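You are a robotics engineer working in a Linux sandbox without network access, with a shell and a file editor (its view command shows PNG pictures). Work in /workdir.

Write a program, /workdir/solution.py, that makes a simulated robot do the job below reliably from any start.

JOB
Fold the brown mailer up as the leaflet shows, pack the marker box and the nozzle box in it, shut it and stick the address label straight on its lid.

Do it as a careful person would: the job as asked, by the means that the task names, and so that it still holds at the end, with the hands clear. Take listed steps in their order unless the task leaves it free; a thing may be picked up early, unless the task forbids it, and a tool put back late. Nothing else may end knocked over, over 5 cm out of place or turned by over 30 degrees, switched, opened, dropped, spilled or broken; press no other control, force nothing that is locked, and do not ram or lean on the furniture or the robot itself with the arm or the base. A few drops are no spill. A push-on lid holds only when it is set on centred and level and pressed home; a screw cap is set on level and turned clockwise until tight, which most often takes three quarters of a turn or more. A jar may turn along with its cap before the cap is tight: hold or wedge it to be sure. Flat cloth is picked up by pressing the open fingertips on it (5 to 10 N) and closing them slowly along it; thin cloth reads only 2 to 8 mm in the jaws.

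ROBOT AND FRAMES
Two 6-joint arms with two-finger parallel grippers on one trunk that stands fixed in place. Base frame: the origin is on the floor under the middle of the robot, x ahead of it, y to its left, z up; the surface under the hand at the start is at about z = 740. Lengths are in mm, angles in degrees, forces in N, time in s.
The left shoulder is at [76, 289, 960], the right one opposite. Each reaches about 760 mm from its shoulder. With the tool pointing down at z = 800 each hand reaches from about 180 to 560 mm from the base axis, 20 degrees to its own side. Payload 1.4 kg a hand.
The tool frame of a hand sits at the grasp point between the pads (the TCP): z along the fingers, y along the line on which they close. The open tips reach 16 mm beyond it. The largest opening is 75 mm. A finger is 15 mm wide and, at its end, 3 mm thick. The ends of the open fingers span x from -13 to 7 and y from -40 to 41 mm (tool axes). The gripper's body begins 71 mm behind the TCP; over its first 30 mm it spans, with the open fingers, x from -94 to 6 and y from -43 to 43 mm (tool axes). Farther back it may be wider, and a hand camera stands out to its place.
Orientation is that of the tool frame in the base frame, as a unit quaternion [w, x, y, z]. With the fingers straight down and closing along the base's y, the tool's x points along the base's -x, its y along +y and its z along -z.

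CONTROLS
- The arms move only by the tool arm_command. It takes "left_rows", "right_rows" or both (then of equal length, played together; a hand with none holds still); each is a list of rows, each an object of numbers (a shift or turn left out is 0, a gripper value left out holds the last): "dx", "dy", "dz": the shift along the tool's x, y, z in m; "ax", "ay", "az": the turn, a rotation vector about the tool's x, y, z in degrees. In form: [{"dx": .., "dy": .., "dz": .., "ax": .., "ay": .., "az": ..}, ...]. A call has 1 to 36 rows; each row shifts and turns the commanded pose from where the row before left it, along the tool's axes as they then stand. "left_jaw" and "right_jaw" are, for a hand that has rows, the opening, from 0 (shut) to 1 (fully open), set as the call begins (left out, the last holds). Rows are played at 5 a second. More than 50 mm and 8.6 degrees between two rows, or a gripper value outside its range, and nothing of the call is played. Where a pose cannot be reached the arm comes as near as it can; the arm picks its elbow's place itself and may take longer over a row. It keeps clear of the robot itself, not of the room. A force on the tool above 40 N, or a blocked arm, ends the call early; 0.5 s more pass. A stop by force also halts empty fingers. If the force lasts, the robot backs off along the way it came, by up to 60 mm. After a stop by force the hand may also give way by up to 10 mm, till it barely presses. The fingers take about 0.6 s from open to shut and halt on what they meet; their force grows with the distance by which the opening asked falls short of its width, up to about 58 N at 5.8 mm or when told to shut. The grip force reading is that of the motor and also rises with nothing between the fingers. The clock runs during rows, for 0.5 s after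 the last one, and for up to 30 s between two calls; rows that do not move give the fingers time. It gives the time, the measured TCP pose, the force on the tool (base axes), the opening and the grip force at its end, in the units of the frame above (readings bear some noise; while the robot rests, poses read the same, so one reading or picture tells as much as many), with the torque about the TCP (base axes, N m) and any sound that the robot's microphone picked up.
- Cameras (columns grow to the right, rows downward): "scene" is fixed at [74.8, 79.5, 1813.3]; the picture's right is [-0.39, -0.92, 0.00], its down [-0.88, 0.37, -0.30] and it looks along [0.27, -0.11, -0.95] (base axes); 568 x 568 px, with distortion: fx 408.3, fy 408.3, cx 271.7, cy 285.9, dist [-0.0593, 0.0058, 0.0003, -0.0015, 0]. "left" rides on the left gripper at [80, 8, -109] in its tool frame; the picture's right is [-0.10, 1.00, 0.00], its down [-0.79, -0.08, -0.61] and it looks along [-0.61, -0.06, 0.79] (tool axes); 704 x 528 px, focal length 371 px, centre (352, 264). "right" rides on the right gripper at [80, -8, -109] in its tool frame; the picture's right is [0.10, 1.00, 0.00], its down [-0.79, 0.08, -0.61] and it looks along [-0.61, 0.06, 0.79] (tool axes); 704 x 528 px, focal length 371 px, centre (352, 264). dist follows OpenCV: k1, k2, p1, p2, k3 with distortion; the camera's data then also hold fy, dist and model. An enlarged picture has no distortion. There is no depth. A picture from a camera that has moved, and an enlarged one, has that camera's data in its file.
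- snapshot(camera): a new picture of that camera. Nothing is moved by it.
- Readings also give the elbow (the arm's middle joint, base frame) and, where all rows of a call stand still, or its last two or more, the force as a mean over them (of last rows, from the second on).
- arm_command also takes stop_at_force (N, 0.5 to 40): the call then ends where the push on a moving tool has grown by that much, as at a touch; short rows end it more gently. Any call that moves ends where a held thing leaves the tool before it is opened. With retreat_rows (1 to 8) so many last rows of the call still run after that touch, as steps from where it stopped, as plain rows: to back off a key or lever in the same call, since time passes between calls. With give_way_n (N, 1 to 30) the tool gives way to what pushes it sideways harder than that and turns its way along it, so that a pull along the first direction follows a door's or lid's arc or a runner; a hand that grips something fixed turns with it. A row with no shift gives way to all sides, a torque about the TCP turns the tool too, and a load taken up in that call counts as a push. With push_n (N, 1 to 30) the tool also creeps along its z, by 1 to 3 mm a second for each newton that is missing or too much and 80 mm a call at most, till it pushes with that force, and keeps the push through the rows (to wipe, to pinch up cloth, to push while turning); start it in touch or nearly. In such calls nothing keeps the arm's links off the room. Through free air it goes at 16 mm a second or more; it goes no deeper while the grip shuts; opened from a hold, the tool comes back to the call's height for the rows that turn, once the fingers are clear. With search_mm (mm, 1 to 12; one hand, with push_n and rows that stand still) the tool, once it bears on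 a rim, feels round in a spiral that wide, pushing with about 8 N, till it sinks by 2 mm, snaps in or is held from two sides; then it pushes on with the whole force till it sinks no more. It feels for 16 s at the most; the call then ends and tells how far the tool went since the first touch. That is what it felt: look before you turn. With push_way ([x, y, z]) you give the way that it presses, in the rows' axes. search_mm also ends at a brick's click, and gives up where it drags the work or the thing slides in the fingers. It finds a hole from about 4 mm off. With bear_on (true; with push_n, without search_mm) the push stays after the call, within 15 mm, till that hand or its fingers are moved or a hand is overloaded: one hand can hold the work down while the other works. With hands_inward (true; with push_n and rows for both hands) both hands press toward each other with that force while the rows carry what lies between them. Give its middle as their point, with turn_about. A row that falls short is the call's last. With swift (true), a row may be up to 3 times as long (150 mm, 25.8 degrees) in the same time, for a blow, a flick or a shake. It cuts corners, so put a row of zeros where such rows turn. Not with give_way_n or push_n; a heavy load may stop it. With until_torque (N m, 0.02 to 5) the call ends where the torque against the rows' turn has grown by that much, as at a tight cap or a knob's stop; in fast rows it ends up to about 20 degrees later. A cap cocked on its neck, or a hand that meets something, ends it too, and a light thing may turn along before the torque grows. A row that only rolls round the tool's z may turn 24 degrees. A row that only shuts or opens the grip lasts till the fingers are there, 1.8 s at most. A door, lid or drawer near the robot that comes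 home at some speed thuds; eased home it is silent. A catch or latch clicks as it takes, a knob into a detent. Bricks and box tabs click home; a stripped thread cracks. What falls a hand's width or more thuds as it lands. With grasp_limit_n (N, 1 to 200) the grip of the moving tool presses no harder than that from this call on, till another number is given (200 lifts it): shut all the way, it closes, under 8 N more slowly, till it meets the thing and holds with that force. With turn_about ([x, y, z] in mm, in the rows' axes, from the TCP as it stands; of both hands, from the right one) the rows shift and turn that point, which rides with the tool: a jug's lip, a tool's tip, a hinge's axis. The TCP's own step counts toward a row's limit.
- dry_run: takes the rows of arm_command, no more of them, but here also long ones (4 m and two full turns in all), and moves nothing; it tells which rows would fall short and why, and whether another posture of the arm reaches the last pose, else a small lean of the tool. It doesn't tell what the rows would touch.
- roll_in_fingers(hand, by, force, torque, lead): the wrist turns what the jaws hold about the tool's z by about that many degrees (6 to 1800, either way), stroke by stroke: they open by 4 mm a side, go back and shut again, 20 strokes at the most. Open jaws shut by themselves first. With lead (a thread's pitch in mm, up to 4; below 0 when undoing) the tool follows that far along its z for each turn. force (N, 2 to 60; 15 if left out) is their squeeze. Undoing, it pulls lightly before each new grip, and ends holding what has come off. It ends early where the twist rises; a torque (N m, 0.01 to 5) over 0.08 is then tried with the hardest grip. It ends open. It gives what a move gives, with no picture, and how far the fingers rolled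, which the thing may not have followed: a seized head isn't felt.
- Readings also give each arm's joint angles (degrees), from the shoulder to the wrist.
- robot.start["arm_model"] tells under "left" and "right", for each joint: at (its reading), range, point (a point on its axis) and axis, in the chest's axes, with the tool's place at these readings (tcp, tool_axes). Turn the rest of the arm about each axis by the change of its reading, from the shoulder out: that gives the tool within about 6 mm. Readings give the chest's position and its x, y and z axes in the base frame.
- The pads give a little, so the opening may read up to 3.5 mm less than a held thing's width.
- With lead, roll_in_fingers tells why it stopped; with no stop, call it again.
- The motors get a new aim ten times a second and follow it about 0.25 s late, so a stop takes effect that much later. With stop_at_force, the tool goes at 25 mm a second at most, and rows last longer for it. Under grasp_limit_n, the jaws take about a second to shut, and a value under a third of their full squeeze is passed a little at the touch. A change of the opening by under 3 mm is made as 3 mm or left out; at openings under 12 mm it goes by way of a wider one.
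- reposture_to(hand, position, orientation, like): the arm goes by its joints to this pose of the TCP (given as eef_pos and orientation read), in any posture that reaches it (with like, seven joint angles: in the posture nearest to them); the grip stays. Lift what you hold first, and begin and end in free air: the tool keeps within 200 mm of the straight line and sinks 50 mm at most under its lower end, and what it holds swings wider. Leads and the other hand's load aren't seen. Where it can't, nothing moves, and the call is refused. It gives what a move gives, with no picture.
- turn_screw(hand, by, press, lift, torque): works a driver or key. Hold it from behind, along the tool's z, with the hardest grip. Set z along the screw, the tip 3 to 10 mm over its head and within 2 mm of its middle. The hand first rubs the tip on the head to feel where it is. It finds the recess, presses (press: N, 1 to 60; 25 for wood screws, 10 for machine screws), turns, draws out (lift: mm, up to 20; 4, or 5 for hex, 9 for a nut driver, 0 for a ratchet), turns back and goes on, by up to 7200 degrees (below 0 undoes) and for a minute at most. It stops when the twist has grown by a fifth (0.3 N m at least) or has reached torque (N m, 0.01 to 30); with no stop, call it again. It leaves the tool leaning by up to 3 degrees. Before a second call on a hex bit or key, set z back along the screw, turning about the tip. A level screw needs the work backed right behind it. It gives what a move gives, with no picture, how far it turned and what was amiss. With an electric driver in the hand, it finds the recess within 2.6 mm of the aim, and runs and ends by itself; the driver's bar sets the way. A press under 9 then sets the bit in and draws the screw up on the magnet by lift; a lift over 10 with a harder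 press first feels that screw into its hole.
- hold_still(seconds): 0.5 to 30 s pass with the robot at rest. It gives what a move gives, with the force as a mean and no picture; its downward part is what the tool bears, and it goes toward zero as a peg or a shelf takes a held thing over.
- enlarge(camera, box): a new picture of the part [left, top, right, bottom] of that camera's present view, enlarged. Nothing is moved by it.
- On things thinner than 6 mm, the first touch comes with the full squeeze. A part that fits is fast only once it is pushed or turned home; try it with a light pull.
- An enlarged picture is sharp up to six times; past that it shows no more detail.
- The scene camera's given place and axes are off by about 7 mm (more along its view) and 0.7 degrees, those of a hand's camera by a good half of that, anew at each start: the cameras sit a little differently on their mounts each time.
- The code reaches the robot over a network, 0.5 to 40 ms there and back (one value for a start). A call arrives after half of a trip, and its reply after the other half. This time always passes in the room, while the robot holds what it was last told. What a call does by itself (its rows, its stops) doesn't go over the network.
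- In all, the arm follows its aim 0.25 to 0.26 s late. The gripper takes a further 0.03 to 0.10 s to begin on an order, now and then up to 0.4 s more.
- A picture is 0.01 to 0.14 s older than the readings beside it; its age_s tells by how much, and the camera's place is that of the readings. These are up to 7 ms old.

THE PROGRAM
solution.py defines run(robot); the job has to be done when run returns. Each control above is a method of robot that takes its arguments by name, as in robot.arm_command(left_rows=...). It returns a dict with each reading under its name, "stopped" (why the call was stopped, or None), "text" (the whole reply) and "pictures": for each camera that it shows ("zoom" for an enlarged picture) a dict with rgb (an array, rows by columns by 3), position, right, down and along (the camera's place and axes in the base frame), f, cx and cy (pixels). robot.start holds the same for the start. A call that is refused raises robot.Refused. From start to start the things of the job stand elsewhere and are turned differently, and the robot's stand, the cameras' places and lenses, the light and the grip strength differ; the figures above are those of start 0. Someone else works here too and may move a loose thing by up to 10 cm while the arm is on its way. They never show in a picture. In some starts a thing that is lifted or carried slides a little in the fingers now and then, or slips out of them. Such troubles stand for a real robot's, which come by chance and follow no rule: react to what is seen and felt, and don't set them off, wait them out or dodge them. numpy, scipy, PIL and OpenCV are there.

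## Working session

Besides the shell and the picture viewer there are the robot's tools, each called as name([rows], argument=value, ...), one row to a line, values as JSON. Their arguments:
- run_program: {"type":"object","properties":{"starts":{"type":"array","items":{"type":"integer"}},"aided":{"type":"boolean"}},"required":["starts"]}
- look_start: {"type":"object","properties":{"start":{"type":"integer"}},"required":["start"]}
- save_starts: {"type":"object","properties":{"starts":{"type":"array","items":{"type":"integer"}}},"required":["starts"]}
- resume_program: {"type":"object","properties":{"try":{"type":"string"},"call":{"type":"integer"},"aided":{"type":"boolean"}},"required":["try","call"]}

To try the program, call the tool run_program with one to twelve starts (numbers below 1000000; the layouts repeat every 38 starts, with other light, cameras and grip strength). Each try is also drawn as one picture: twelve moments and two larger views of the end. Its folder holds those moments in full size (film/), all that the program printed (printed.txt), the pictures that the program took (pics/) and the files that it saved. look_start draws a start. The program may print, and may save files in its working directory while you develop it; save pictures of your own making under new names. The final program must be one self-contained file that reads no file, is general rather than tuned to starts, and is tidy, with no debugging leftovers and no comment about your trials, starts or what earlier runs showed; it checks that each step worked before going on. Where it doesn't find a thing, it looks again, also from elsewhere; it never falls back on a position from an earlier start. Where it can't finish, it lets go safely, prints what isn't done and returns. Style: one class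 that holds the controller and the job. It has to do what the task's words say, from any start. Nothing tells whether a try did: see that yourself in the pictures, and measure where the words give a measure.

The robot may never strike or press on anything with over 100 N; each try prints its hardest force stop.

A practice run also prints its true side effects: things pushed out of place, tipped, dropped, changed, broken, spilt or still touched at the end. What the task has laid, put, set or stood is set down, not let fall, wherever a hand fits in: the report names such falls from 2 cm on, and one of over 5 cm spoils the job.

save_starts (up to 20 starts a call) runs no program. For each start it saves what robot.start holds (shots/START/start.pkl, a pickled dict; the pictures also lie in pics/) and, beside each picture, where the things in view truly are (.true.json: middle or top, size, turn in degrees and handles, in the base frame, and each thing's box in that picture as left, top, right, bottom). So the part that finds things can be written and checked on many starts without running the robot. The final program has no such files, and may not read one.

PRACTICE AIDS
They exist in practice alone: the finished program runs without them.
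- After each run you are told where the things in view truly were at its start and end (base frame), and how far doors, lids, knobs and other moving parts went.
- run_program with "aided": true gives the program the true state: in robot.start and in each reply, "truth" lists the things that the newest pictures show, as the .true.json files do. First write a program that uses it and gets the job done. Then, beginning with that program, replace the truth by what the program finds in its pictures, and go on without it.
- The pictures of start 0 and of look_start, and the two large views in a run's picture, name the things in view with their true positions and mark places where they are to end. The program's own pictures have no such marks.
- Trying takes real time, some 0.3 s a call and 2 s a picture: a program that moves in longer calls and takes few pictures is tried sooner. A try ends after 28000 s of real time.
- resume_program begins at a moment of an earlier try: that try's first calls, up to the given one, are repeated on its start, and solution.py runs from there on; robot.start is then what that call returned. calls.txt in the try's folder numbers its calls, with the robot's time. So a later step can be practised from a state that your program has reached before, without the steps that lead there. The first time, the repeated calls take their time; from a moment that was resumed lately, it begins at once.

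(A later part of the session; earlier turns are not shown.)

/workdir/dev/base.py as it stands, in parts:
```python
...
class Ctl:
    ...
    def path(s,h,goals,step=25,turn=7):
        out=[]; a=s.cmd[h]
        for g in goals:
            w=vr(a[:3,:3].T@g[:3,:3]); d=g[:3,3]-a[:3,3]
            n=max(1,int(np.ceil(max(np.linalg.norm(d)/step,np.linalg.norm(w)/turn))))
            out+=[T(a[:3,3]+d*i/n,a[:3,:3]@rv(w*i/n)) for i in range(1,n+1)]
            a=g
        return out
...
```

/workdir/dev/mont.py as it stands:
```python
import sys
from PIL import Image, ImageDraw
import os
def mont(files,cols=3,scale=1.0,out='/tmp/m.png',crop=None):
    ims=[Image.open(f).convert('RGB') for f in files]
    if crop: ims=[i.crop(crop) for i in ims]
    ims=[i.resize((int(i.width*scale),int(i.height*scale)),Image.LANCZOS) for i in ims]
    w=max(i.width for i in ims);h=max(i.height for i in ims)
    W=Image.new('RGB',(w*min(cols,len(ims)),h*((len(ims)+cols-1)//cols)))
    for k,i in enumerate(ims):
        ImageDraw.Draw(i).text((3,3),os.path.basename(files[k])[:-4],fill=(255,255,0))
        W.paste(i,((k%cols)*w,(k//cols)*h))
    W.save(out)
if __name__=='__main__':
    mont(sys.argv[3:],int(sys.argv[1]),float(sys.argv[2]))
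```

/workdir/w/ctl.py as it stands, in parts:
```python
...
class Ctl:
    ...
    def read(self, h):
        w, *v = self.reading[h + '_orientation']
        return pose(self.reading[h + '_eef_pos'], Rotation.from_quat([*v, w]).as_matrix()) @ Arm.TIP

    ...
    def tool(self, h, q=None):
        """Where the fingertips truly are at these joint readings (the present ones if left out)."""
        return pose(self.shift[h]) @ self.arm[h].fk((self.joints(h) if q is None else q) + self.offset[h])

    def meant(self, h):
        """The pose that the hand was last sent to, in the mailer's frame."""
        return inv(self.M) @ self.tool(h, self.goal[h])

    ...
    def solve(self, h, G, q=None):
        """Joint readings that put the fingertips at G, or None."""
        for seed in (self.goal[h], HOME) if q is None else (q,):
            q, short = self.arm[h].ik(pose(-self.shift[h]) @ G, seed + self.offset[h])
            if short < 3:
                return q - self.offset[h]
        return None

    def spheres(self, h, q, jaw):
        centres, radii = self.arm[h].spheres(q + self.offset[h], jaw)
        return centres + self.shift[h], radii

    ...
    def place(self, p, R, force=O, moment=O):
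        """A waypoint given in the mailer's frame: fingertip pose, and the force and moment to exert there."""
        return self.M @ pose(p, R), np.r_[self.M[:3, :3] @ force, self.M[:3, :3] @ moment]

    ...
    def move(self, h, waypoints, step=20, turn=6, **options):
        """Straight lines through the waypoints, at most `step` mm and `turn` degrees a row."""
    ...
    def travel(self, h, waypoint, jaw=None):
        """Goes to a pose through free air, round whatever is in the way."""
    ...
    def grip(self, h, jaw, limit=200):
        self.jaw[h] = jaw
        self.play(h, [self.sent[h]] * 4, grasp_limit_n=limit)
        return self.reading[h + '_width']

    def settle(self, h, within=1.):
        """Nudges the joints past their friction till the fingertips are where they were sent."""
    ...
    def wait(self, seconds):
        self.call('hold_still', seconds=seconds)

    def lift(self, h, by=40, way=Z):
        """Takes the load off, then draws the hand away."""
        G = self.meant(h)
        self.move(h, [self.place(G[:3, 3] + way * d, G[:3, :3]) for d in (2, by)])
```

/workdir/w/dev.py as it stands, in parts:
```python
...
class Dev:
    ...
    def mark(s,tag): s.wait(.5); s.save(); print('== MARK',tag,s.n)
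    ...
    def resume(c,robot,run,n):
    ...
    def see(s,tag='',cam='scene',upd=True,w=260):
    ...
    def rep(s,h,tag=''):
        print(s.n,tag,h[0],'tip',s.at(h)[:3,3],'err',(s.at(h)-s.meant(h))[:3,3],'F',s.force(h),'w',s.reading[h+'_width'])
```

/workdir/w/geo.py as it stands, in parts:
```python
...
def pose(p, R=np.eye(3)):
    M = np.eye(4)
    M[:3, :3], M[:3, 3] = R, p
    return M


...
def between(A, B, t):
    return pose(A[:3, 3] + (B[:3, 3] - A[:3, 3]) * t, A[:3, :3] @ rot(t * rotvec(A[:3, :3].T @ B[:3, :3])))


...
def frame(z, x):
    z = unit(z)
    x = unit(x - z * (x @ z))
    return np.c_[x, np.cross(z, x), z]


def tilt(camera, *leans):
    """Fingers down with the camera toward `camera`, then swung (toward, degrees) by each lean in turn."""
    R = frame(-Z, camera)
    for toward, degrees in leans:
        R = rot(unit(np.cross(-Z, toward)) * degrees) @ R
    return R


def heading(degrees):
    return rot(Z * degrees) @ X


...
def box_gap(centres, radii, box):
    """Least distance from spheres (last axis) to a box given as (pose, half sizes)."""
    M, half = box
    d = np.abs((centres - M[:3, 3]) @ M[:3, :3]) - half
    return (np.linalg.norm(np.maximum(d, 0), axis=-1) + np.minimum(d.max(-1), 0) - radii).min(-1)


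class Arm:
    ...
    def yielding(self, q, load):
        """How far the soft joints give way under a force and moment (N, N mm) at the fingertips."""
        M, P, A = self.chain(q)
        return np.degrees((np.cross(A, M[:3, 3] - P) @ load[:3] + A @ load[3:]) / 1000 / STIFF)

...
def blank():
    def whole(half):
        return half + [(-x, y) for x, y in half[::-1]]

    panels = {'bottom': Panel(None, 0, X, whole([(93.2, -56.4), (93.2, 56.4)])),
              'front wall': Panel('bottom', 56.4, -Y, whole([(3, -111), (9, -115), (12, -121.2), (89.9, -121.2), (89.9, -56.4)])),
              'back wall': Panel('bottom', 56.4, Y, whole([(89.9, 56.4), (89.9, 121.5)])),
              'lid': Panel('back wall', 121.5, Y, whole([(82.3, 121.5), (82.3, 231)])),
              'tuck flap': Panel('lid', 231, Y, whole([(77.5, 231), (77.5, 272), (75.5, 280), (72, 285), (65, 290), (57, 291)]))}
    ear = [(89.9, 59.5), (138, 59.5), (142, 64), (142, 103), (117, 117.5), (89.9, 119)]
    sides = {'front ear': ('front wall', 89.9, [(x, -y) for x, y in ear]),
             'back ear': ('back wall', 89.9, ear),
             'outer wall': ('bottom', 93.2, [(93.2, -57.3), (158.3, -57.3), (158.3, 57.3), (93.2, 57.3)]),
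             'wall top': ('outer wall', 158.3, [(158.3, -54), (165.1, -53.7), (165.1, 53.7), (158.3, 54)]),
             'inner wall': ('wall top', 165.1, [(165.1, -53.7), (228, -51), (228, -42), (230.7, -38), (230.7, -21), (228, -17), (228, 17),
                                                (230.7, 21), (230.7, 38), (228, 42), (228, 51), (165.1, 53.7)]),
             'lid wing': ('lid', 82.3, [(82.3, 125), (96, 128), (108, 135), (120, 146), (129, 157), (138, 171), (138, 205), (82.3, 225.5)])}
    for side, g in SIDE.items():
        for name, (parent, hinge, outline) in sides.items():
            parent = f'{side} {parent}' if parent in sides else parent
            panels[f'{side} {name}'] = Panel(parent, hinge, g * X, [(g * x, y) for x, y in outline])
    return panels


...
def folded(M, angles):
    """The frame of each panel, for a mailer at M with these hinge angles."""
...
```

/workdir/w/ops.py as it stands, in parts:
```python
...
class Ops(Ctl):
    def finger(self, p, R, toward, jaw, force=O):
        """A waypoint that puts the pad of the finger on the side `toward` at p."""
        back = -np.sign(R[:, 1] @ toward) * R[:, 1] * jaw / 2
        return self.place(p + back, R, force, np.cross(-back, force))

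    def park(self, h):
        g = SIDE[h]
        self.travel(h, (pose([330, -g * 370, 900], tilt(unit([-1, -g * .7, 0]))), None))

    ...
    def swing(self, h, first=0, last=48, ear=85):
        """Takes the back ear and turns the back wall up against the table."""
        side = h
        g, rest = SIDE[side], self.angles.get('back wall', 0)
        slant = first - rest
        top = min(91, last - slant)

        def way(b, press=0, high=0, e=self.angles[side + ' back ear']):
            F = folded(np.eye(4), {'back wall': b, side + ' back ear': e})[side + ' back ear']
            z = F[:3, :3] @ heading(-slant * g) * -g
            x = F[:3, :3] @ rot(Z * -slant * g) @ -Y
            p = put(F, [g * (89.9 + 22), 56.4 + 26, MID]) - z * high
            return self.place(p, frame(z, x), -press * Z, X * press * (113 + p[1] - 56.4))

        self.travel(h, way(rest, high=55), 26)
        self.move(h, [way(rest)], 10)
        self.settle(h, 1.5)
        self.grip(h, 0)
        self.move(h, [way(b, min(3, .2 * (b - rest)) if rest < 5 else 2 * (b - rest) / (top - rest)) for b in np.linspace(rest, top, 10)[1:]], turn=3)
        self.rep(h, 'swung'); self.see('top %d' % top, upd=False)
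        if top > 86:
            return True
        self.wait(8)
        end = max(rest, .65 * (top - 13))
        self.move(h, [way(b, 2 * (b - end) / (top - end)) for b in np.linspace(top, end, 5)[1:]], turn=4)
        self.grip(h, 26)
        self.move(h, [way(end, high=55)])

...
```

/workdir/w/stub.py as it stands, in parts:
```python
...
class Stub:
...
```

```bash
cd /workdir
cat > w/lid.py <<'E'
from ops import *

TRAY = {n: 90 for n in PANELS if 'wall' in n or 'ear' in n}


class Lid(Ops):
    def pack(self, h, B, floor):
        """Takes the flat box at B by its long sides and lays it in the mailer at the height `floor`."""
        for lean, g in [(lean, g) for lean in (10, 20, 0, 30) for g in (1, -1)]:
            camera = g * B[:3, 0]
            taken = pose(B[:3, 3] - 5 * Z, tilt(camera, (-camera, lean)))
            R = tilt(-X, (X, lean), (Y, 7))
            p = np.array([0, -2, floor + 8.])
            if all(self.solve(h, G) is not None for G in (taken, pose(60 * Z) @ taken, self.M @ pose(p, R), self.M @ pose([0, -12, 95], R))):
                break
        free = np.zeros(6)
        self.travel(h, (pose(55 * Z) @ taken, free), 75)
        self.move(h, [(pose(25 * Z) @ taken, free)])
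        self.settle(h, 1.5)
        self.move(h, [(taken, free)], 8)
        self.rep(h, 'at box')
        print('width', self.grip(h, 0, 20))
        up = self.M @ pose([0, -12, 95], R)
        self.move(h, [(pose(60 * Z) @ taken, free), (between(pose(90 * Z) @ taken, up, .4), free), (up, free)])
        self.settle(h, 1.5)
        self.see('over', upd=False)
        self.move(h, [self.place(p + 12 * Z, R), self.place(p, R, -2 * Z)], 8)
        self.rep(h, 'down')
        self.grip(h, 57)
        self.move(h, [self.place([0, -14, 90], R)], 10)

    def clamp(self, h, force=18):
        """Holds the tray down by the side wall nearest to the hand."""
        u = SIDE[h] * X
        R = tilt(-Y, (Y, 35))
        p = 90 * u - 22 * Y + 48 * Z
        self.travel(h, self.place(p - 45 * R[:, 2], R), 36)
        self.settle(h, 1.5)
        self.move(h, [self.place(p, R)], 10)
        self.grip(h, 0)
        self.move(h, [self.place(p, R, -force * Z)], 8)

    def unclamp(self, h):
        self.move(h, [(self.tool(h), np.zeros(6))], 8)
        self.grip(h, 30)
        self.lift(h, 55, -self.meant(h)[:3, 2])

    def wing(self, h, force=4):
        """Pushes a wing of the upright lid round from behind, as far as it goes."""
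        u = SIDE[h] * X

        def way(a, push=0, off=0, high=0):
            along, behind = rot(-SIDE[h] * a * Z) @ u, rot(-SIDE[h] * a * Z) @ Y
            p = 82.3 * u + (56.4 - 1.5 * push * behind[1]) * Y + (108 + high) * Z + 38 * along + (6 + off) * behind
            R = tilt(-Y, (Y, np.interp(a, (40, 150), (0, 35))), (-u, np.interp(a, (90, 150), (32, 20))))
            return self.place(p, R, -push * behind)

        self.travel(h, way(0, off=16, high=20), 0)
        self.move(h, [way(0, off=10)], 8)
        self.settle(h, 1.5)
        self.move(h, [way(0, 1)] + [way(a, force) for a in (10, 25, 40)], 6)
        self.rep(h, 'wing40'); self.see('wing40', upd=False)
        self.move(h, [way(a, force - 1) for a in range(55, 116, 15)], 6)
        self.rep(h, 'wing115'); self.see('wing115', upd=False)
        self.move(h, [way(a, force) for a in (130, 145, 155)], 6)
        self.rep(h, 'wing155'); self.see('wing155', upd=False)
        self.wait(8)
        self.move(h, [way(a, force * (a - 80) / 75) for a in (140, 120, 100, 80)] + [way(80, off=20)], 10)

    def crease(self, h, top=75, slant=30):
        """Pinches the tuck flap and turns it forward."""
        u = SIDE[h] * X

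        def way(t, back=0):
            F = folded(np.eye(4), {'back wall': 90, 'tuck flap': t})['tuck flap']
            R = F[:3, :3] @ frame(rot(Z * -SIDE[h] * slant) @ -Y, u)
            return self.place(put(F, 35 * u + (231 + 22) * Y + MID * Z) - back * R[:, 2], R)

        self.travel(h, way(0, 60), 36)
        self.settle(h, 1.5)
        self.move(h, [way(0)], 10)
        self.grip(h, 0, 30)
        self.move(h, [way(t) for t in np.linspace(0, top, 9)[1:]], turn=4)
        self.rep(h, 'creased'); self.see('creased', upd=False)
        self.wait(8)
        rest = .65 * (top - 13)
        self.move(h, [way(t) for t in np.linspace(top, rest, 4)[1:]])
        self.grip(h, 26)
        self.move(h, [way(rest, 60)])

    def comb(self, h, slant=30):
        """Pushes the tuck flap down with the front finger, then takes it and the lid between the fingers."""
        u, rest = SIDE[h] * X, self.angles['tuck flap']

        def way(t, push=0, high=0, jaw=66):
            lid = np.interp(t, (rest, 65, 90, 125), (0, 6, 6, 0))
            F = folded(np.eye(4), {'back wall': 90, 'lid': lid, 'tuck flap': t})['tuck flap']
            R = tilt(u, (-u, slant), (Y, np.interp(t, (rest, 125), (12, 0))))
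            return self.finger(put(F, 20 * u + (231 + 44) * Y) + high * Z, R, -Y, jaw, push * F[:3, 2])

        self.travel(h, way(rest, high=25), 66)
        self.settle(h, 1.5)
        self.move(h, [way(rest)] + [way(t, np.interp(t, (rest, 100), (0, 3.5))) for t in np.linspace(rest, 125, 8)[1:]], 6)
        self.rep(h, 'combed'); self.see('combed', upd=False)
        self.jaw[h] = 30
        self.move(h, [self.corner(h, 0, jaw=30)], 6, grasp_limit_n=15)
        self.grip(h, 0, 15)
        self.move(h, [self.corner(h, 0)], 6)
        self.rep(h, 'squeezed'); self.see('squeezed', upd=False)

    def corner(self, h, lid, press=0, jaw=22, lean=None, depth=36):
        """A waypoint with the back finger on the lid, below its fold with the tuck flap."""
        u = SIDE[h] * X
        F = folded(np.eye(4), {'back wall': 90, 'lid': lid})['lid']
        R = tilt(u, (-u, np.interp(lid, (0, 60), (30, 15))), (Y, .65 * lid if lean is None else lean))
        return self.finger(put(F, 20 * u + (231 - depth) * Y), R, Y, jaw, -press * Z + min(press, 2) * F[:3, 2] * (lid < 60))

    def shut(self, h):
        self.move(h, [self.corner(h, a, np.interp(a, (20, 66), (7, 2))) for a in (3, 10, 20, 30)], 6, 4)
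        self.rep(h, 'lid30'); self.see('lid30', upd=False)
        self.move(h, [self.corner(h, a, np.interp(a, (20, 66), (7, 2))) for a in (40, 50, 58, 66)], 6, 4)
        self.rep(h, 'lid66'); self.see('lid66', upd=False)
        for jaw, lean in ((32, 34), (42, 24), (56, 14), (72, 10)):
            self.jaw[h] = jaw
            self.move(h, [self.corner(h, 68, 1.5, jaw, lean, 32)] * 2, 8)
            self.rep(h, 'open'); self.see('open', upd=False)
        self.move(h, [self.corner(h, a, press, 72, 6, 32) for a, press in ((76, 2), (84, 4), (90, 8), (90, 14))], 5)
        self.rep(h, 'shut'); self.see('shut', upd=False)
        self.wait(8)
        self.lift(h, 50)


class Job(Dev, Lid):
    pass
E
cat > solution.py <<'E'
import sys; sys.path.insert(0,'/workdir/w')
from lid import *
def run(robot):
    s=Job.resume(robot,'049_start35',395); s.angles.update(TRAY); s.see()
    s.things.pop('board')
    s.pack('left',pose([412,330,758],rot(Z*(32+90))),2.8); s.see()
    s.pack('left',pose([483,375,758],rot(Z*(32+90))),22.8); s.see(); s.mark('packed')
    s.clamp('right'); s.see()
    s.wing('left'); s.angles['left lid wing']=86; s.see(); s.unclamp('right'); s.mark('left wing')
    s.clamp('left'); s.see()
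    s.wing('right'); s.angles['right lid wing']=86; s.see(); s.mark('wings')
    s.crease('right'); s.angles['tuck flap']=40; s.see(); s.mark('creased')
    s.comb('right'); s.angles['tuck flap']=145; s.move('right',[s.corner('right',0,5)]); s.unclamp('left'); s.park('left'); s.mark('combed')
    s.shut('right'); s.angles.update({'lid':90,'tuck flap':90}); s.park('right'); s.see(); s.mark('shut')
E
python w/stub.py 35
```

```text
width 2.3
   401 left pack 24 {'tuck flap': 0}
   407 left pack 17 {'leaflet': 5}
   409 left pack 18 {'leaflet': 4}
   410 left pack 20 {'leaflet': 4}
width 2.3
   412 left pack 24 {'leaflet': 4, 'lid': 12, 'tuck flap': -12, 'left lid wing': 11}
== MARK packed 418
   419 right clamp 37 {'arms': -22, 'plat': 9, 'cmdplat': 7}
   420 right clamp 39 {'arms': -42}
   422 right clamp 41 {'arms': -42, 'cmdplat': -11}
   424 left wing 58 {'arms': -18, 'leaflet': -1, 'tuck flap': 3}
   425 left wing 59 {'leaflet': -5}
   426 left wing 61 {'leaflet': 1}
   428 left wing 63 {'tuck flap': 6}
   430 left wing 65 {'tuck flap': -7}
   433 left wing 68 {'tuck flap': -6}
   435 right unclamp 44 {'cmdplat': -8}
   437 right lift 228 {'plat': 6, 'cmdplat': 5}
== MARK left wing 438
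   439 left clamp 37 {'arms': 7, 'plat': 9, 'cmdplat': 5}
   440 left clamp 39 {'arms': 9, 'left lid wing': 1, 'cmdplat': 10}
   442 left clamp 41 {'left lid wing': 1, 'cmdplat': -19}
   448 right wing 63 {'tuck flap': 6}
   450 right wing 65 {'tuck flap': -7}
   453 right wing 68 {'tuck flap': -6}
== MARK wings 455
   459 right crease 83 {'arms': 5}
   462 right crease 87 {'arms': 5}
== MARK creased 466
   468 right comb 103 {'arms': -6, 'tuck flap': 10}
   470 right comb 106 {'arms': 11, 'tuck flap': -3}
   472 right comb 108 {'tuck flap': -6}
   475 left unclamp 44 {'left lid wing': 1, 'cmdplat': -15}
   477 left lift 228 {'plat': 3, 'left lid wing': 2, 'cmdplat': -1}
== MARK combed 479
== MARK shut 498
end 2.9s
```

```bash
cd /workdir; cat > w/opt.py <<'E'
import sys; sys.path.insert(0,'/workdir/w')
from stub import *
from lid import *
r=Stub(35); s=Job.resume(r,'049_start35',395); s.things={}
def boxes(A): return {n:(F@PANELS[n].box[0],PANELS[n].box[1]) for n,F in folded(s.M,A).items()}
def path(h,ways):
    q=None; Q=[]; pen=0
    for G,load in ways:
        q,short=s.arm[h].ik(G,(HOME if q is None else q),8); pen=max(pen,short); Q.append(q)
    return np.array(Q),pen
def room(h,Q,jaw,As,loads,other=None,tips=(),skip=()):
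    C,R=s.arm[h].spheres(Q,jaw); d={'plat':box_gap(C,R,PLATFORM).min()-10}
    C2,_=s.arm[h].spheres(np.array([q+s.arm[h].yielding(q,l) for q,l in zip(Q,loads)]),jaw); d['cmdplat']=box_gap(C2,R,PLATFORM).min()
    body=np.ones(len(R),bool); body[[13,14,21,22]]=False
    d['table']=(C[...,2]-R-740)[:,body].min()
    if other is not None:
        D,S=s.arm[OTHER[h]].spheres(*other); d['arm']=(np.linalg.norm(C[...,None,:]-D,axis=-1)-S-R[:,None]).min()-10
    for i,A in enumerate(As):
        for n,b in boxes(A).items():
            if n in skip or 'ear' in n or n=='bottom': continue
            v=box_gap(C[i][body],R[body],b)+10 if n in tips else box_gap(C[i],R,b)
            d[n]=min(d.get(n,1e9),v)
    return d
def search(f,x0,sig,n=600,seed=0):
    rg=np.random.default_rng(seed); x=np.array(x0,float); sig=np.array(sig,float)
    def score(x):
        d=f(x); v=np.minimum(np.array(list(d.values())),25); return -4*np.log(np.exp(-v/4).sum())
    b=score(x)
    for i in range(n):
        y=x+sig*rg.normal(size=len(x))*(rg.random(len(x))<.5)*rg.choice([1,.4,.15]); v=score(y)
        if v>b: x,b=y,v
    d=f(x); return x,{k:round(v) for k,v in sorted(d.items(),key=lambda t:t[1])[:6]}
E
cat > /tmp/o1.py <<'E'
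import sys; sys.path.insert(0,'/workdir/w')
from opt import *
h='right'; u=X; g=1
def f(x,mx=395):
    s.M=pose([mx,0,740],rot(Z*-90))
    A={**TRAY,'left lid wing':86}
    hx,hy,az,lean=x[:4]; hx=np.clip(hx,-28,28); hy=np.clip(hy,-12,8)
    out=heading(180+az); hw=s.place([hx,hy,43],tilt(out,(-out,lean)),-15*Z)
    Qh,p1=path('left',[hw])
    ways=[];As=[]
    for a in (0,25,50,75,100,125,150):
        along,behind=rot(-a*Z)@u,rot(-a*Z)@Y
        p=82.3*u+56.4*Y+112*Z+40*along+6*behind
        k=lambda i:np.interp(a,(0,75,150),x[i:i+3])
        ways.append(s.place(p,tilt(heading(k(4)),(Y,k(7)),(-u,k(10))),-4*behind)); As.append({**A,'right lid wing':a})
    Q,p2=path(h,ways)
    d=room(h,Q,0,As,[w[1] for w in ways],(Qh[0],0),tips=('right lid wing',))
    d.update({'H '+k:v for k,v in room('left',np.repeat(Qh,2,0),0,[As[0],As[-1]],[hw[1]]*2).items()})
    d['reach']=25-5*max(p1,p2); d['lean']=25-max(0,lean-40)
    return d
for seed,x0 in enumerate(([-25,-5,60,35,-90,-90,-90,0,15,35,32,32,20],[-25,-5,60,35,-90,-90,-120,0,15,35,32,32,20],[-25,-5,60,35,0,-30,-90,0,15,35,32,32,20])):
    print(search(f,x0,[10,6,20,8,20,20,20,8,8,8,8,8,8],500,seed))
E
time python /tmp/o1.py
```

```text
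(array([  -8.8,   -7.1,   69.4,   36.2, -115.5, -101.8, -104.7,  -13.4,   -2.5,   50.9,   56.6,   37.1,   58.8]), {'H front wall': 20, 'lid': 22, 'right lid wing': 23, 'H right lid wing': 23, 'reach': 25, 'H left lid wing': 25})
(array([ -10.6,   -9.5,   67.4,   34.4, -134.1,  -94.4, -131.5,   -9.1,   15.4,   44. ,   61. ,   49.7,   50.7]), {'H front wall': 19, 'lid': 21, 'H right lid wing': 23, 'right lid wing': 23, 'H left lid wing': 24, 'H lid': 24})
(array([  -9.3,   -7.3,   68.7,   36. ,  -31.6, -108. , -121.2,  -11.9,    9.5,   48.1,   62.6,   51.9,   56.2]), {'H front wall': 20, 'right lid wing': 21, 'lid': 22, 'H right lid wing': 23, 'H left lid wing': 24, 'reach': 25})
real	0m41.918s
user	0m41.:00s
sys	0m0.056s
```

```bash
cd /workdir; cat > /tmp/o2.py <<'E'
import sys; sys.path.insert(0,'/workdir/w')
from opt import *
h='right'; u=X
A={**TRAY,'left lid wing':86,'right lid wing':86}
def holder(x):
    hx,hy,az,lean=x[:4]; hx=np.clip(hx,-28,28); hy=np.clip(hy,-14,8)
    out=heading(180+az); hw=s.place([hx,hy,43],tilt(out,(-out,lean)),-15*Z)
    Qh,p1=path('left',[hw]); return hw,Qh,p1
def f(x,top=75):
    s.M=pose([395,0,740],rot(Z*-90)); hw,Qh,p1=holder(x)
    ways=[];As=[]
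    for t,back in ((0,50),(0,0),(top/3,0),(top*2/3,0),(top,0),(40,50)):
        F=folded(np.eye(4),{'back wall':90,'tuck flap':t})['tuck flap']
        R=F[:3,:3]@frame(rot(Z*-x[4])@-Y,u)
        ways.append(s.place(put(F,np.clip(x[5],-50,50)*u+253*Y+MID*Z)-back*R[:,2],R)); As.append({**A,'tuck flap':t})
    Q,p2=path(h,ways)
    d=room(h,Q,10,As,[w[1] for w in ways],(Qh[0],0),skip=('tuck flap',),tips=('lid',))
    d.update({'H '+k:v for k,v in room('left',np.repeat(Qh,2,0),0,[As[0],As[-2]],[hw[1]]*2).items()})
    d['reach']=25-5*max(p1,p2); d['lean']=25-max(0,x[3]-42)*2
    return d
def g(x):
    s.M=pose([395,0,740],rot(Z*-90)); hw,Qh,p1=holder(x)
    ways=[];As=[]
    for t,high in ((40,25),(40,0),(65,0),(90,0),(125,0)):
        lid=np.interp(t,(40,65,90,125),(0,6,6,0))
        F=folded(np.eye(4),{'back wall':90,'lid':lid,'tuck flap':t})['tuck flap']
        R=tilt(u,(-u,x[4]),(Y,np.interp(t,(40,125),(np.clip(x[6],-5,15),0))))
        ways.append(s.finger(put(F,np.clip(x[5],-50,50)*u+275*Y)+high*Z,R,-Y,66,3*F[:3,2])); As.append({**A,'tuck flap':t,'lid':lid})
    Q,p2=path(h,ways)
    d=room(h,Q,66,As,[w[1] for w in ways],(Qh[0],0),skip=('tuck flap','lid'))
    d.update({'H '+k:v for k,v in room('left',np.repeat(Qh,2,0),0,[As[0],As[-2]],[hw[1]]*2).items()})
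    d['reach']=25-5*max(p1,p2); d['lean']=25-max(0,x[3]-42)*2
    return d
for top in (75,100,120): print('twist',top,search(lambda x:f(x,top),[-25,-7,40,38,40,40],[10,6,20,8,10,10],300,0))
print('comb',search(g,[-25,-7,40,38,40,30,10],[10,6,20,8,10,10,5],300,0))
E
time python /tmp/o2.py
```

```text
twist 75 (array([-24.8, -17.9,  56.8,  43.6,  37.3,  47.2]), {'right lid wing': 10, 'H tuck flap': 10, 'H front wall': 11, 'H left lid wing': 12, 'arm': 12, 'H cmdplat': 19})
twist 100 (array([-2.7, -8.5, 89. , 48.2, 89.8, 46.6]), {'reach': -128, 'right lid wing': -9, 'H cmdplat': 3, 'H tuck flap': 6, 'H front wall': 9, 'lean': 13})
twist 120 (array([ 13.1, -27.3,  -9.5,  19.8,  89.7, -59.9]), {'reach': -287, 'arm': -52, 'right lid wing': -26, 'H tuck flap': -24, 'lid': -11, 'H left lid wing': 1})
comb (array([-18.9, -13.2, 105.2,  53.6,  21.9,  43.8,  24.9]), {'lean': 2, 'H tuck flap': 2, 'H cmdplat': 4, 'H front wall': 4, 'arm': 12, 'right lid wing': 25})
real	0m43.386s
user	0m43.243s
sys	0m0.095s
```

```bash
cd /workdir; python - <<'E'
import re
s=open('w/lid.py').read()
a=s.index('    def clamp'); b=s.index('    def wing')
s=s[:a]+'''    def steady(self, h, force=15):
        """Holds the tray down by what is packed in it."""
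        out = heading(-90 + 22 * SIDE[h])
        R, p = tilt(out, (-out, 35)), np.array([10. * SIDE[h], -5, 43])
        self.travel(h, self.place(p + 40 * Z, R), 0)
        self.move(h, [self.place(p + 14 * Z, R)])
        self.settle(h, 2)
        self.move(h, [self.place(p + 5 * Z, R), self.place(p + 4 * Z, R, -force * Z)], 12)

'''+s[b:]
s=s.replace("R = tilt(-Y, (Y, np.interp(a, (40, 150), (0, 35))), (-u, np.interp(a, (90, 150), (32, 20))))",
 "R = tilt(heading(-90 - 20 * SIDE[h]), (Y, np.interp(a, (0, 75, 150), (-10, 10, 46))), (-u, 52))")
s=s.replace("(108 + high) * Z + 38 * along","(112 + high) * Z + 40 * along")
s=s.replace("def crease(self, h, top=75, slant=30)","def crease(self, h, top=75, slant=35)")
s=s.replace("def way(t, back=0):","def way(t, back=0, press=0):").replace("35 * u + (231 + 22) * Y + MID * Z) - back * R[:, 2], R)","40 * u + (231 + 18) * Y + MID * Z) - back * R[:, 2], R, press * (-Z - .3 * Y))")
s=s.replace("self.move(h, [way(t) for t in np.linspace(0, top, 9)[1:]], turn=4)","self.move(h, [way(t, 0, 6) for t in np.linspace(0, top, 9)], turn=4)")
s=s.replace("self.move(h, [way(t) for t in np.linspace(top, rest, 4)[1:]])","self.move(h, [way(t, 0, 6 * (t - rest) / (top - rest)) for t in np.linspace(top, rest, 4)[1:]])")
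s=s.replace("""        up = self.M @ pose([0, -12, 95], R)
        self.move(h, [(pose(60 * Z) @ taken, free), (between(pose(90 * Z) @ taken, up, .4), free), (up, free)])
""","""        self.move(h, [(pose(60 * Z) @ taken, free)])
        self.move(h, [self.place([-150, -50, 100], R), self.place([0, -12, 95], R)])
""")
open('w/lid.py','w').write(s)
E
cat > solution.py <<'E'
import sys; sys.path.insert(0,'/workdir/w')
from lid import *
def run(robot):
    s=Job.resume(robot,'049_start35',395); s.angles.update(TRAY); s.see()
    s.things.pop('board'); s.things['leaflet']=(pose([725,330,873]),np.array([77,210,133]))
    s.pack('left',pose([412,330,758],rot(Z*(32+90))),2.8); s.see()
    s.pack('left',pose([483,375,758],rot(Z*(32+90))),22.8); s.park('left'); s.see(); s.mark('packed')
    s.steady('right'); s.see()
    s.wing('left'); s.angles['left lid wing']=86; s.see(); s.lift('right',50); s.park('right'); s.mark('left wing')
    s.steady('left'); s.see()
    s.wing('right'); s.angles['right lid wing']=86; s.lift('left',50); s.park('left'); s.see(); s.mark('wings')
    s.crease('right'); s.angles['tuck flap']=40; s.see(); s.mark('creased')
    s.comb('right'); s.angles['tuck flap']=145; s.mark('combed')
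    s.shut('right'); s.angles.update({'lid':90,'tuck flap':90}); s.park('right'); s.see(); s.mark('shut')
E
python w/stub.py 35
```

```text
width 2.3
width 2.3
== MARK packed 420
   425 left wing 51 {'leaflet': 3}
   426 left wing 52 {'leaflet': 5}
== MARK left wing 438
== MARK wings 456
== MARK creased 467
   469 right comb 96 {'tuck flap': 10}
   471 right comb 99 {'tuck flap': -3}
   473 right comb 101 {'tuck flap': -6}
== MARK combed 475
== MARK shut 494
end 3.3s
```

resume_program(try="049_start35", call=395, aided=true)

```text
start 35: the program ran to its end; ended at 908 s after 128 calls; force stops 0; side effects: none; picture: runs/050_start35/film.png
truly, at the start (base frame, mm): brown mailer middle [408.0, -31.0, 741.0], turned -90.0 degrees; marker box middle [412.0, 330.0, 758.0], turned 32.0 degrees; brown mailer inside top [412.0, -31.0, 743.0], turned -90.0 degrees; nozzle box middle [483.0, 375.0, 758.0], turned 32.0 degrees; address label middle [463.0, -379.0, 815.0], turned -95.0 degrees; brown mailer right front ear middle [321.0, -147.0, 741.0], turned to -0.0 degrees (shut 90.0, open 0.0); brown mailer front wall middle [319.0, -32.0, 741.0], turned to 0.0 degrees (shut 90.0, open 0.0); brown mailer right outer wall middle [408.0, -157.0, 741.0], turned to -0.0 degrees (shut 90.0, open 0.0); brown mailer right wall top middle [409.0, -193.0, 741.0], turned to 0.0 degrees (shut 90.0, open 0.0); brown mailer right inner wall middle [409.0, -228.0, 741.0], turned to 0.0 degrees (shut 90.0, open 0.0); brown mailer left front ear middle [320.0, 83.0, 741.0], turned to -0.0 degrees (shut 90.0, open 0.0); brown mailer left wall top middle [407.0, 131.0, 741.0], turned to 0.0 degrees (shut 90.0, open 0.0); brown mailer left inner wall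 middle [407.0, 166.0, 741.0], turned to 0.0 degrees (shut 90.0, open 0.0); brown mailer left outer wall middle [407.0, 95.0, 741.0], turned to -0.0 degrees (shut 90.0, open 0.0); brown mailer right back ear middle [496.0, -146.0, 741.0], turned to 0.0 degrees (shut 90.0, open 0.0); brown mailer back wall middle [497.0, -31.0, 741.0], turned to -0.0 degrees (shut 90.0, open 0.0)
truly, at the end (base frame, mm): brown mailer middle [356.0, 2.0, 741.0], turned -88.0 degrees; marker box middle [356.0, 10.0, 753.0], turned 1.0 degrees; nozzle box middle [354.0, 12.0, 773.0], turned 0.0 degrees; address label middle [463.0, -379.0, 815.0], turned -95.0 degrees; web order board middle [452.0, 344.0, 744.0], turned 32.0 degrees; label feeder middle [504.0, -382.0, 777.0], turned -95.0 degrees; brown mailer left lid wing middle [360.0, 83.0, 841.0], turned to 93.4 degrees (shut 90.0, open 0.0); brown mailer right lid wing middle [364.0, -81.0, 841.0], turned to 87.4 degrees (shut 90.0, open 0.0); brown mailer left wall top middle [353.0, 92.0, 807.0], turned to 85.1 degrees (shut 90.0, open 0.0); brown mailer right wall top middle [358.0, -88.0, 807.0], turned to 88.2 degrees (shut 90.0, open 0.0); brown mailer left outer wall middle [353.0, 96.0, 774.0], turned to 89.6 degrees (shut 90.0, open 0.0); brown mailer right outer wall middle [358.0, -91.0, 774.0], turned to 89.6 degrees (shut 90.0, open 0.0); brown mailer right front ear middle [326.0, -89.0, 773.0], turned to 89.5 degrees (shut 90.0, open 0.0); brown mailer left front ear middle [322.0, 91.0, 773.0], turned to 89.5 degrees (shut 90.0, open 0.0); brown mailer left inner wall middle [353.0, 88.0, 775.0], turned to 94.2 degrees (shut 90.0, open 0.0); brown mailer right inner wall middle [358.0, -84.0, 775.0], turned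 to 91.1 degrees (shut 90.0, open 0.0)
truly, parts that move: brown mailer right front ear turns from 90 (shut) to 0 (open) degrees: -0 at the start, -0 to 89.8 on the way, 89.5 at the end; brown mailer front wall turns from 90 (shut) to 0 (open) degrees: 0 at the start, 0 to 89.6 on the way, 89.4 at the end; brown mailer right outer wall turns from 90 (shut) to 0 (open) degrees: -0 at the start, -0 to 90.2 on the way, 89.6 at the end; brown mailer right wall top turns from 90 (shut) to 0 (open) degrees: 0 at the start, -0.6 to 98 on the way, 88.2 at the end; brown mailer right inner wall turns from 90 (shut) to 0 (open) degrees: 0 at the start, 0 to 105.2 on the way, 91.1 at the end; brown mailer left front ear turns from 90 (shut) to 0 (open) degrees: -0 at the start, -0 to 90 on the way, 89.5 at the end; brown mailer left wall top turns from 90 (shut) to 0 (open) degrees: 0 at the start, 0 to 85.7 on the way, 85.1 at the end; brown mailer left inner wall turns from 90 (shut) to 0 (open) degrees: 0 at the start, -1.4 to 109.8 on the way, 94.2 at the end
  0.,  1.]), -88.0, 0)
446 wing115 l tip [-70.5  20.3 114.1] err [0.4 0.8 2. ] F [-1.6  1.7 -1.2] w 0.0
447 wing115 llw=114 | M (array([-0.,  0.,  1.]), -88.0, 0)
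448 wing155 l tip [-50.5  47.7 118.2] err [-2.   8.2  6.2] F [-2.4 -1.8  2.1] w 0.0
449 wing155 bw=87 llw=157 l=-5 | M (array([-0.,  0.,  1.]), -88.0, 0)
452  llw=93 | M (array([-0.,  0.,  1.]), -88.0, 0)
== MARK left wing 455
462  l=-1 | M (array([-0.,  0.,  1.]), -88.0, 0)
469 wing40 r tip [113.3  17.5 114.4] err [ -3.5 -13.2   2.4] F [ 2.2  4.4 -1.1] w 0.0
470 wing40 bw=91 l=6 rlw=51 | M (array([-0.,  0.,  1.]), -88.0, 0)
471 wing115 r tip [ 69.   18.1 118.5] err [-1.9 -1.4  6.4] F [ 1.8  2.3 -0.3] w 0.0
472 wing115 l=0 rlw=112 | M (array([-0.,  0.,  1.]), -88.0, 0)
473 wing155 r tip [ 51.4  44.3 120.2] err [2.8 4.8 8.2] F [ 2.  -2.8  1. ] w 0.0
474 wing155 bw=88 l=-5 rlw=147 | M (array([-0.,  0.,  1.]), -88.0, 0)
479  l=-1 | M (array([-0.,  0.,  1.]), -88.0, 0)
== MARK wings 480
488 creased r tip [ 40.4  31.2 176.9] err [ 0.4 -7.8 -3.7] F [ 0.2 -0.7  7.9] w 2.3
489 creased l=5 tf=70 | M (array([ 1., -2.,  2.]), -87.0, 1)
494  l=1 tf=37 | M (array([-0., -3.,  1.]), -87.0, 0)
== MARK creased 495
498 combed r tip [ 22.9  54.2 152.9] err [2.9 1.7 1. ] F [ 1.4 -5.2  2.3] w 66.4
499 combed tf=125 | M (array([0., 0., 2.]), -87.0, 0)
502 squeezed r tip [ 19.4  42.6 144. ] err [-0.6 -4.2  4. ] F [ 2.7 -5.   0.6] w 6.2
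503 squeezed tf=172 | M (array([-1., -8.,  2.]), -86.0, 0)
== MARK combed 504
505 lid30 r tip [ 16.5   8.4 134.1] err [-3.5 -2.1  6.9] F [-0.5  1.1  8.6] w 6.3
506 lid30 l=25 tf=172 | M (array([-1., -8.,  1.]), -86.0, 0)
507 lid66 r tip [ 13.7 -12.6 110.1] err [-6.2  5.6 19.9] F [-0.3 -1.1  7.2] w 6.3
508 lid66 l=52 | M (array([-4., -3.,  2.]), -88.0, 0)
509 open r tip [ 13.8 -24.7  98.3] err [-6.2  3.5 10.5] F [-0.8  1.2  1.8] w 30.8
510 open l=57 tf=133 | M (array([-4., -4.,  1.]), -88.0, 0)
511 open r tip [ 14.9 -30.1  95.8] err [-5.1  4.1  7.5] F [ 2.2 -1.1  2.7] w 42.1
512 open tf=115 | M (array([-4., -4.,  1.]), -88.0, 0)
513 open r tip [ 15.9 -36.4  96.2] err [-4.1  5.7  6.1] F [ 0.2 -0.5  1.2] w 56.2
514 open tf=103 | M (array([-3., -6.,  1.]), -89.0, 0)
515 open r tip [ 16.8 -44.8  95.5] err [-3.2  5.6  4.9] F [ 1.  -0.1  0.4] w 72.3
516 open  | M (array([-3., -9.,  1.]), -90.0, 0)
517 shut r tip [ 14.4 -41.8  81.9] err [-5.6 15.1 17.7] F [ 1.5 -0.3 21.1] w 72.6
518 shut l=58 | M (array([-3., -9.,  1.]), -90.0, 0)
522   | M (array([ 14., -22.,   1.]), -88.0, 0)
== MARK shut 523
```

```bash
cd /workdir; head -42 runs/050_start35/printed.txt; ls runs/050_start35/pics/*.png | wc -l; python dev/mont.py 4 0.55 $(ls runs/050_start35/pics/*zoom.png | tail -12)
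```

```text
396  liw=93 lwt=85 | M (array([-0.,  0.,  1.]), -89.0, 0)
403 at box l tip [-310.7   30.8   10.4] err [ 1.8 -0.7 -2.6] F [-0.1 -0.4  0.2] w 74.6
width 47.1
408 over  | M (array([-0.,  0.,  1.]), -89.0, 0)
409 down l tip [-3.8 -6.7  5.9] err [-3.8 -4.7 -4.9] F [-1.3 -1.3  3. ] w 47.1
412   | M (array([-0., -6.,  1.]), -88.0, 0)
418 at box l tip [-353.7  113.7   10.7] err [ 0.5 -1.7 -2.3] F [0.4 1.2 1.1] w 75.0
width 44.9
423 over  | M (array([-0.,  0.,  1.]), -88.0, 0)
424 down l tip [-4.3 -6.8 25.9] err [-4.3 -4.8 -4.9] F [-1.4 -1.9  5.1] w 44.9
428   | M (array([-0.,  0.,  1.]), -88.0, 0)
== MARK packed 429
437   | M (array([-0.,  0.,  1.]), -88.0, 0)
444 wing40 l tip [-114.8   22.7  111.8] err [ 2.  -8.  -0.2] F [-2.4  3.6 -0.3] w 0.0
445 wing40 bw=91 llw=45 l=7 | M (array([-0.,  0.,  1.]), -88.0, 0)
446 wing115 l tip [-70.5  20.3 114.1] err [0.4 0.8 2. ] F [-1.6  1.7 -1.2] w 0.0
447 wing115 llw=114 | M (array([-0.,  0.,  1.]), -88.0, 0)
448 wing155 l tip [-50.5  47.7 118.2] err [-2.   8.2  6.2] F [-2.4 -1.8  2.1] w 0.0
449 wing155 bw=87 llw=157 l=-5 | M (array([-0.,  0.,  1.]), -88.0, 0)
452  llw=93 | M (array([-0.,  0.,  1.]), -88.0, 0)
== MARK left wing 455
462  l=-1 | M (array([-0.,  0.,  1.]), -88.0, 0)
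469 wing40 r tip [113.3  17.5 114.4] err [ -3.5 -13.2   2.4] F [ 2.2  4.4 -1.1] w 0.0
470 wing40 bw=91 l=6 rlw=51 | M (array([-0.,  0.,  1.]), -88.0, 0)
471 wing115 r tip [ 69.   18.1 118.5] err [-1.9 -1.4  6.4] F [ 1.8  2.3 -0.3] w 0.0
472 wing115 l=0 rlw=112 | M (array([-0.,  0.,  1.]), -88.0, 0)
473 wing155 r tip [ 51.4  44.3 120.2] err [2.8 4.8 8.2] F [ 2.  -2.8  1. ] w 0.0
474 wing155 bw=88 l=-5 rlw=147 | M (array([-0.,  0.,  1.]), -88.0, 0)
479  l=-1 | M (array([-0.,  0.,  1.]), -88.0, 0)
== MARK wings 480
488 creased r tip [ 40.4  31.2 176.9] err [ 0.4 -7.8 -3.7] F [ 0.2 -0.7  7.9] w 2.3
489 creased l=5 tf=70 | M (array([ 1., -2.,  2.]), -87.0, 1)
494  l=1 tf=37 | M (array([-0., -3.,  1.]), -87.0, 0)
== MARK creased 495
498 combed r tip [ 22.9  54.2 152.9] err [2.9 1.7 1. ] F [ 1.4 -5.2  2.3] w 66.4
499 combed tf=125 | M (array([0., 0., 2.]), -87.0, 0)
502 squeezed r tip [ 19.4  42.6 144. ] err [-0.6 -4.2  4. ] F [ 2.7 -5.   0.6] w 6.2
503 squeezed tf=172 | M (array([-1., -8.,  2.]), -86.0, 0)
== MARK combed 504
505 lid30 r tip [ 16.5   8.4 134.1] err [-3.5 -2.1  6.9] F [-0.5  1.1  8.6] w 6.3
506 lid30 l=25 tf=172 | M (array([-1., -8.,  1.]), -86.0, 0)
507 lid66 r tip [ 13.7 -12.6 110.1] err [-6.2  5.6 19.9] F [-0.3 -1.1  7.2] w 6.3
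27
```

View /tmp/m.png

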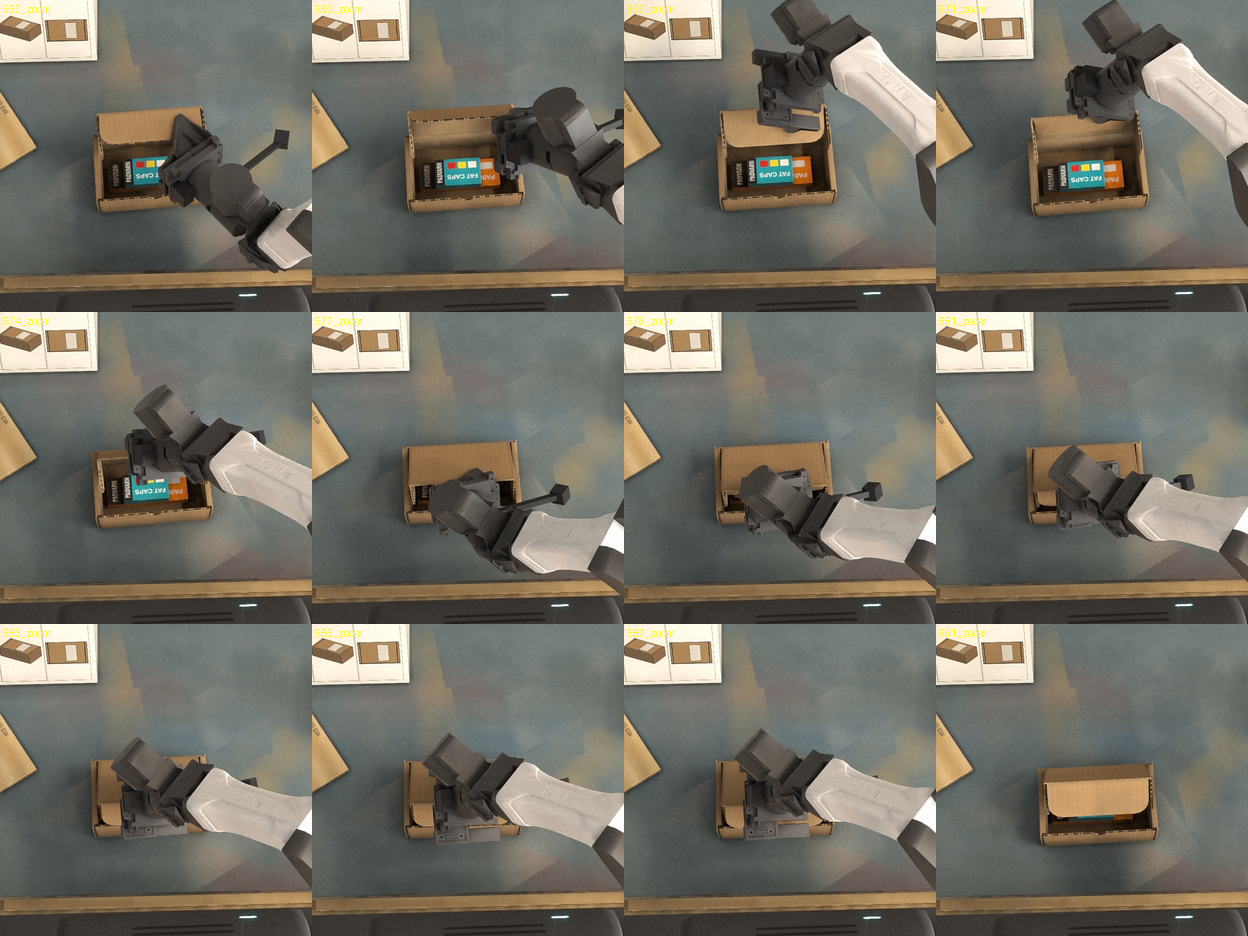

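```bash
cd /workdir
python - <<'E'
s=open('w/lid.py').read()
a=s.index('    def shut'); b=s.index('class Job')
s=s[:a]+'''    def shut(self, h):
        self.move(h, [self.corner(h, a, np.interp(a, (20, 60), (7, 3)), 6, .8 * a) for a in (3, 10, 20, 30, 40, 50, 58)], 6, 4)
        self.rep(h, 'lid58'); self.see('lid58', upd=False)
        for a, jaw, lean in ((60, 22, 40), (63, 38, 30), (72, 42, 32), (74, 56, 20), (76, 72, 10)):
            self.jaw[h] = jaw
            self.move(h, [self.corner(h, a, 3.5, jaw, lean, 32)] * 2, 8)
            self.rep(h, 'open'); self.see('open', upd=False)
        self.move(h, [self.corner(h, a, press, 72, 6, 28) for a, press in ((84, 4), (90, 8), (90, 14))], 5)
        self.rep(h, 'shut'); self.see('shut', upd=False)
        self.wait(8)
        self.lift(h, 50)


'''+s[b:]
open('w/lid.py','w').write(s)
E
cat > solution.py <<'E'
import sys; sys.path.insert(0,'/workdir/w')
from lid import *
def run(robot):
    s=Job.resume(robot,'050_start35',504); s.see()
    s.shut('right'); s.angles.update({'lid':90,'tuck flap':90}); s.park('right'); s.see(); s.wait(10); s.see(); s.mark('shut')
E
python w/stub.py 35
```

```text
== MARK shut 526
end 0.3s
```

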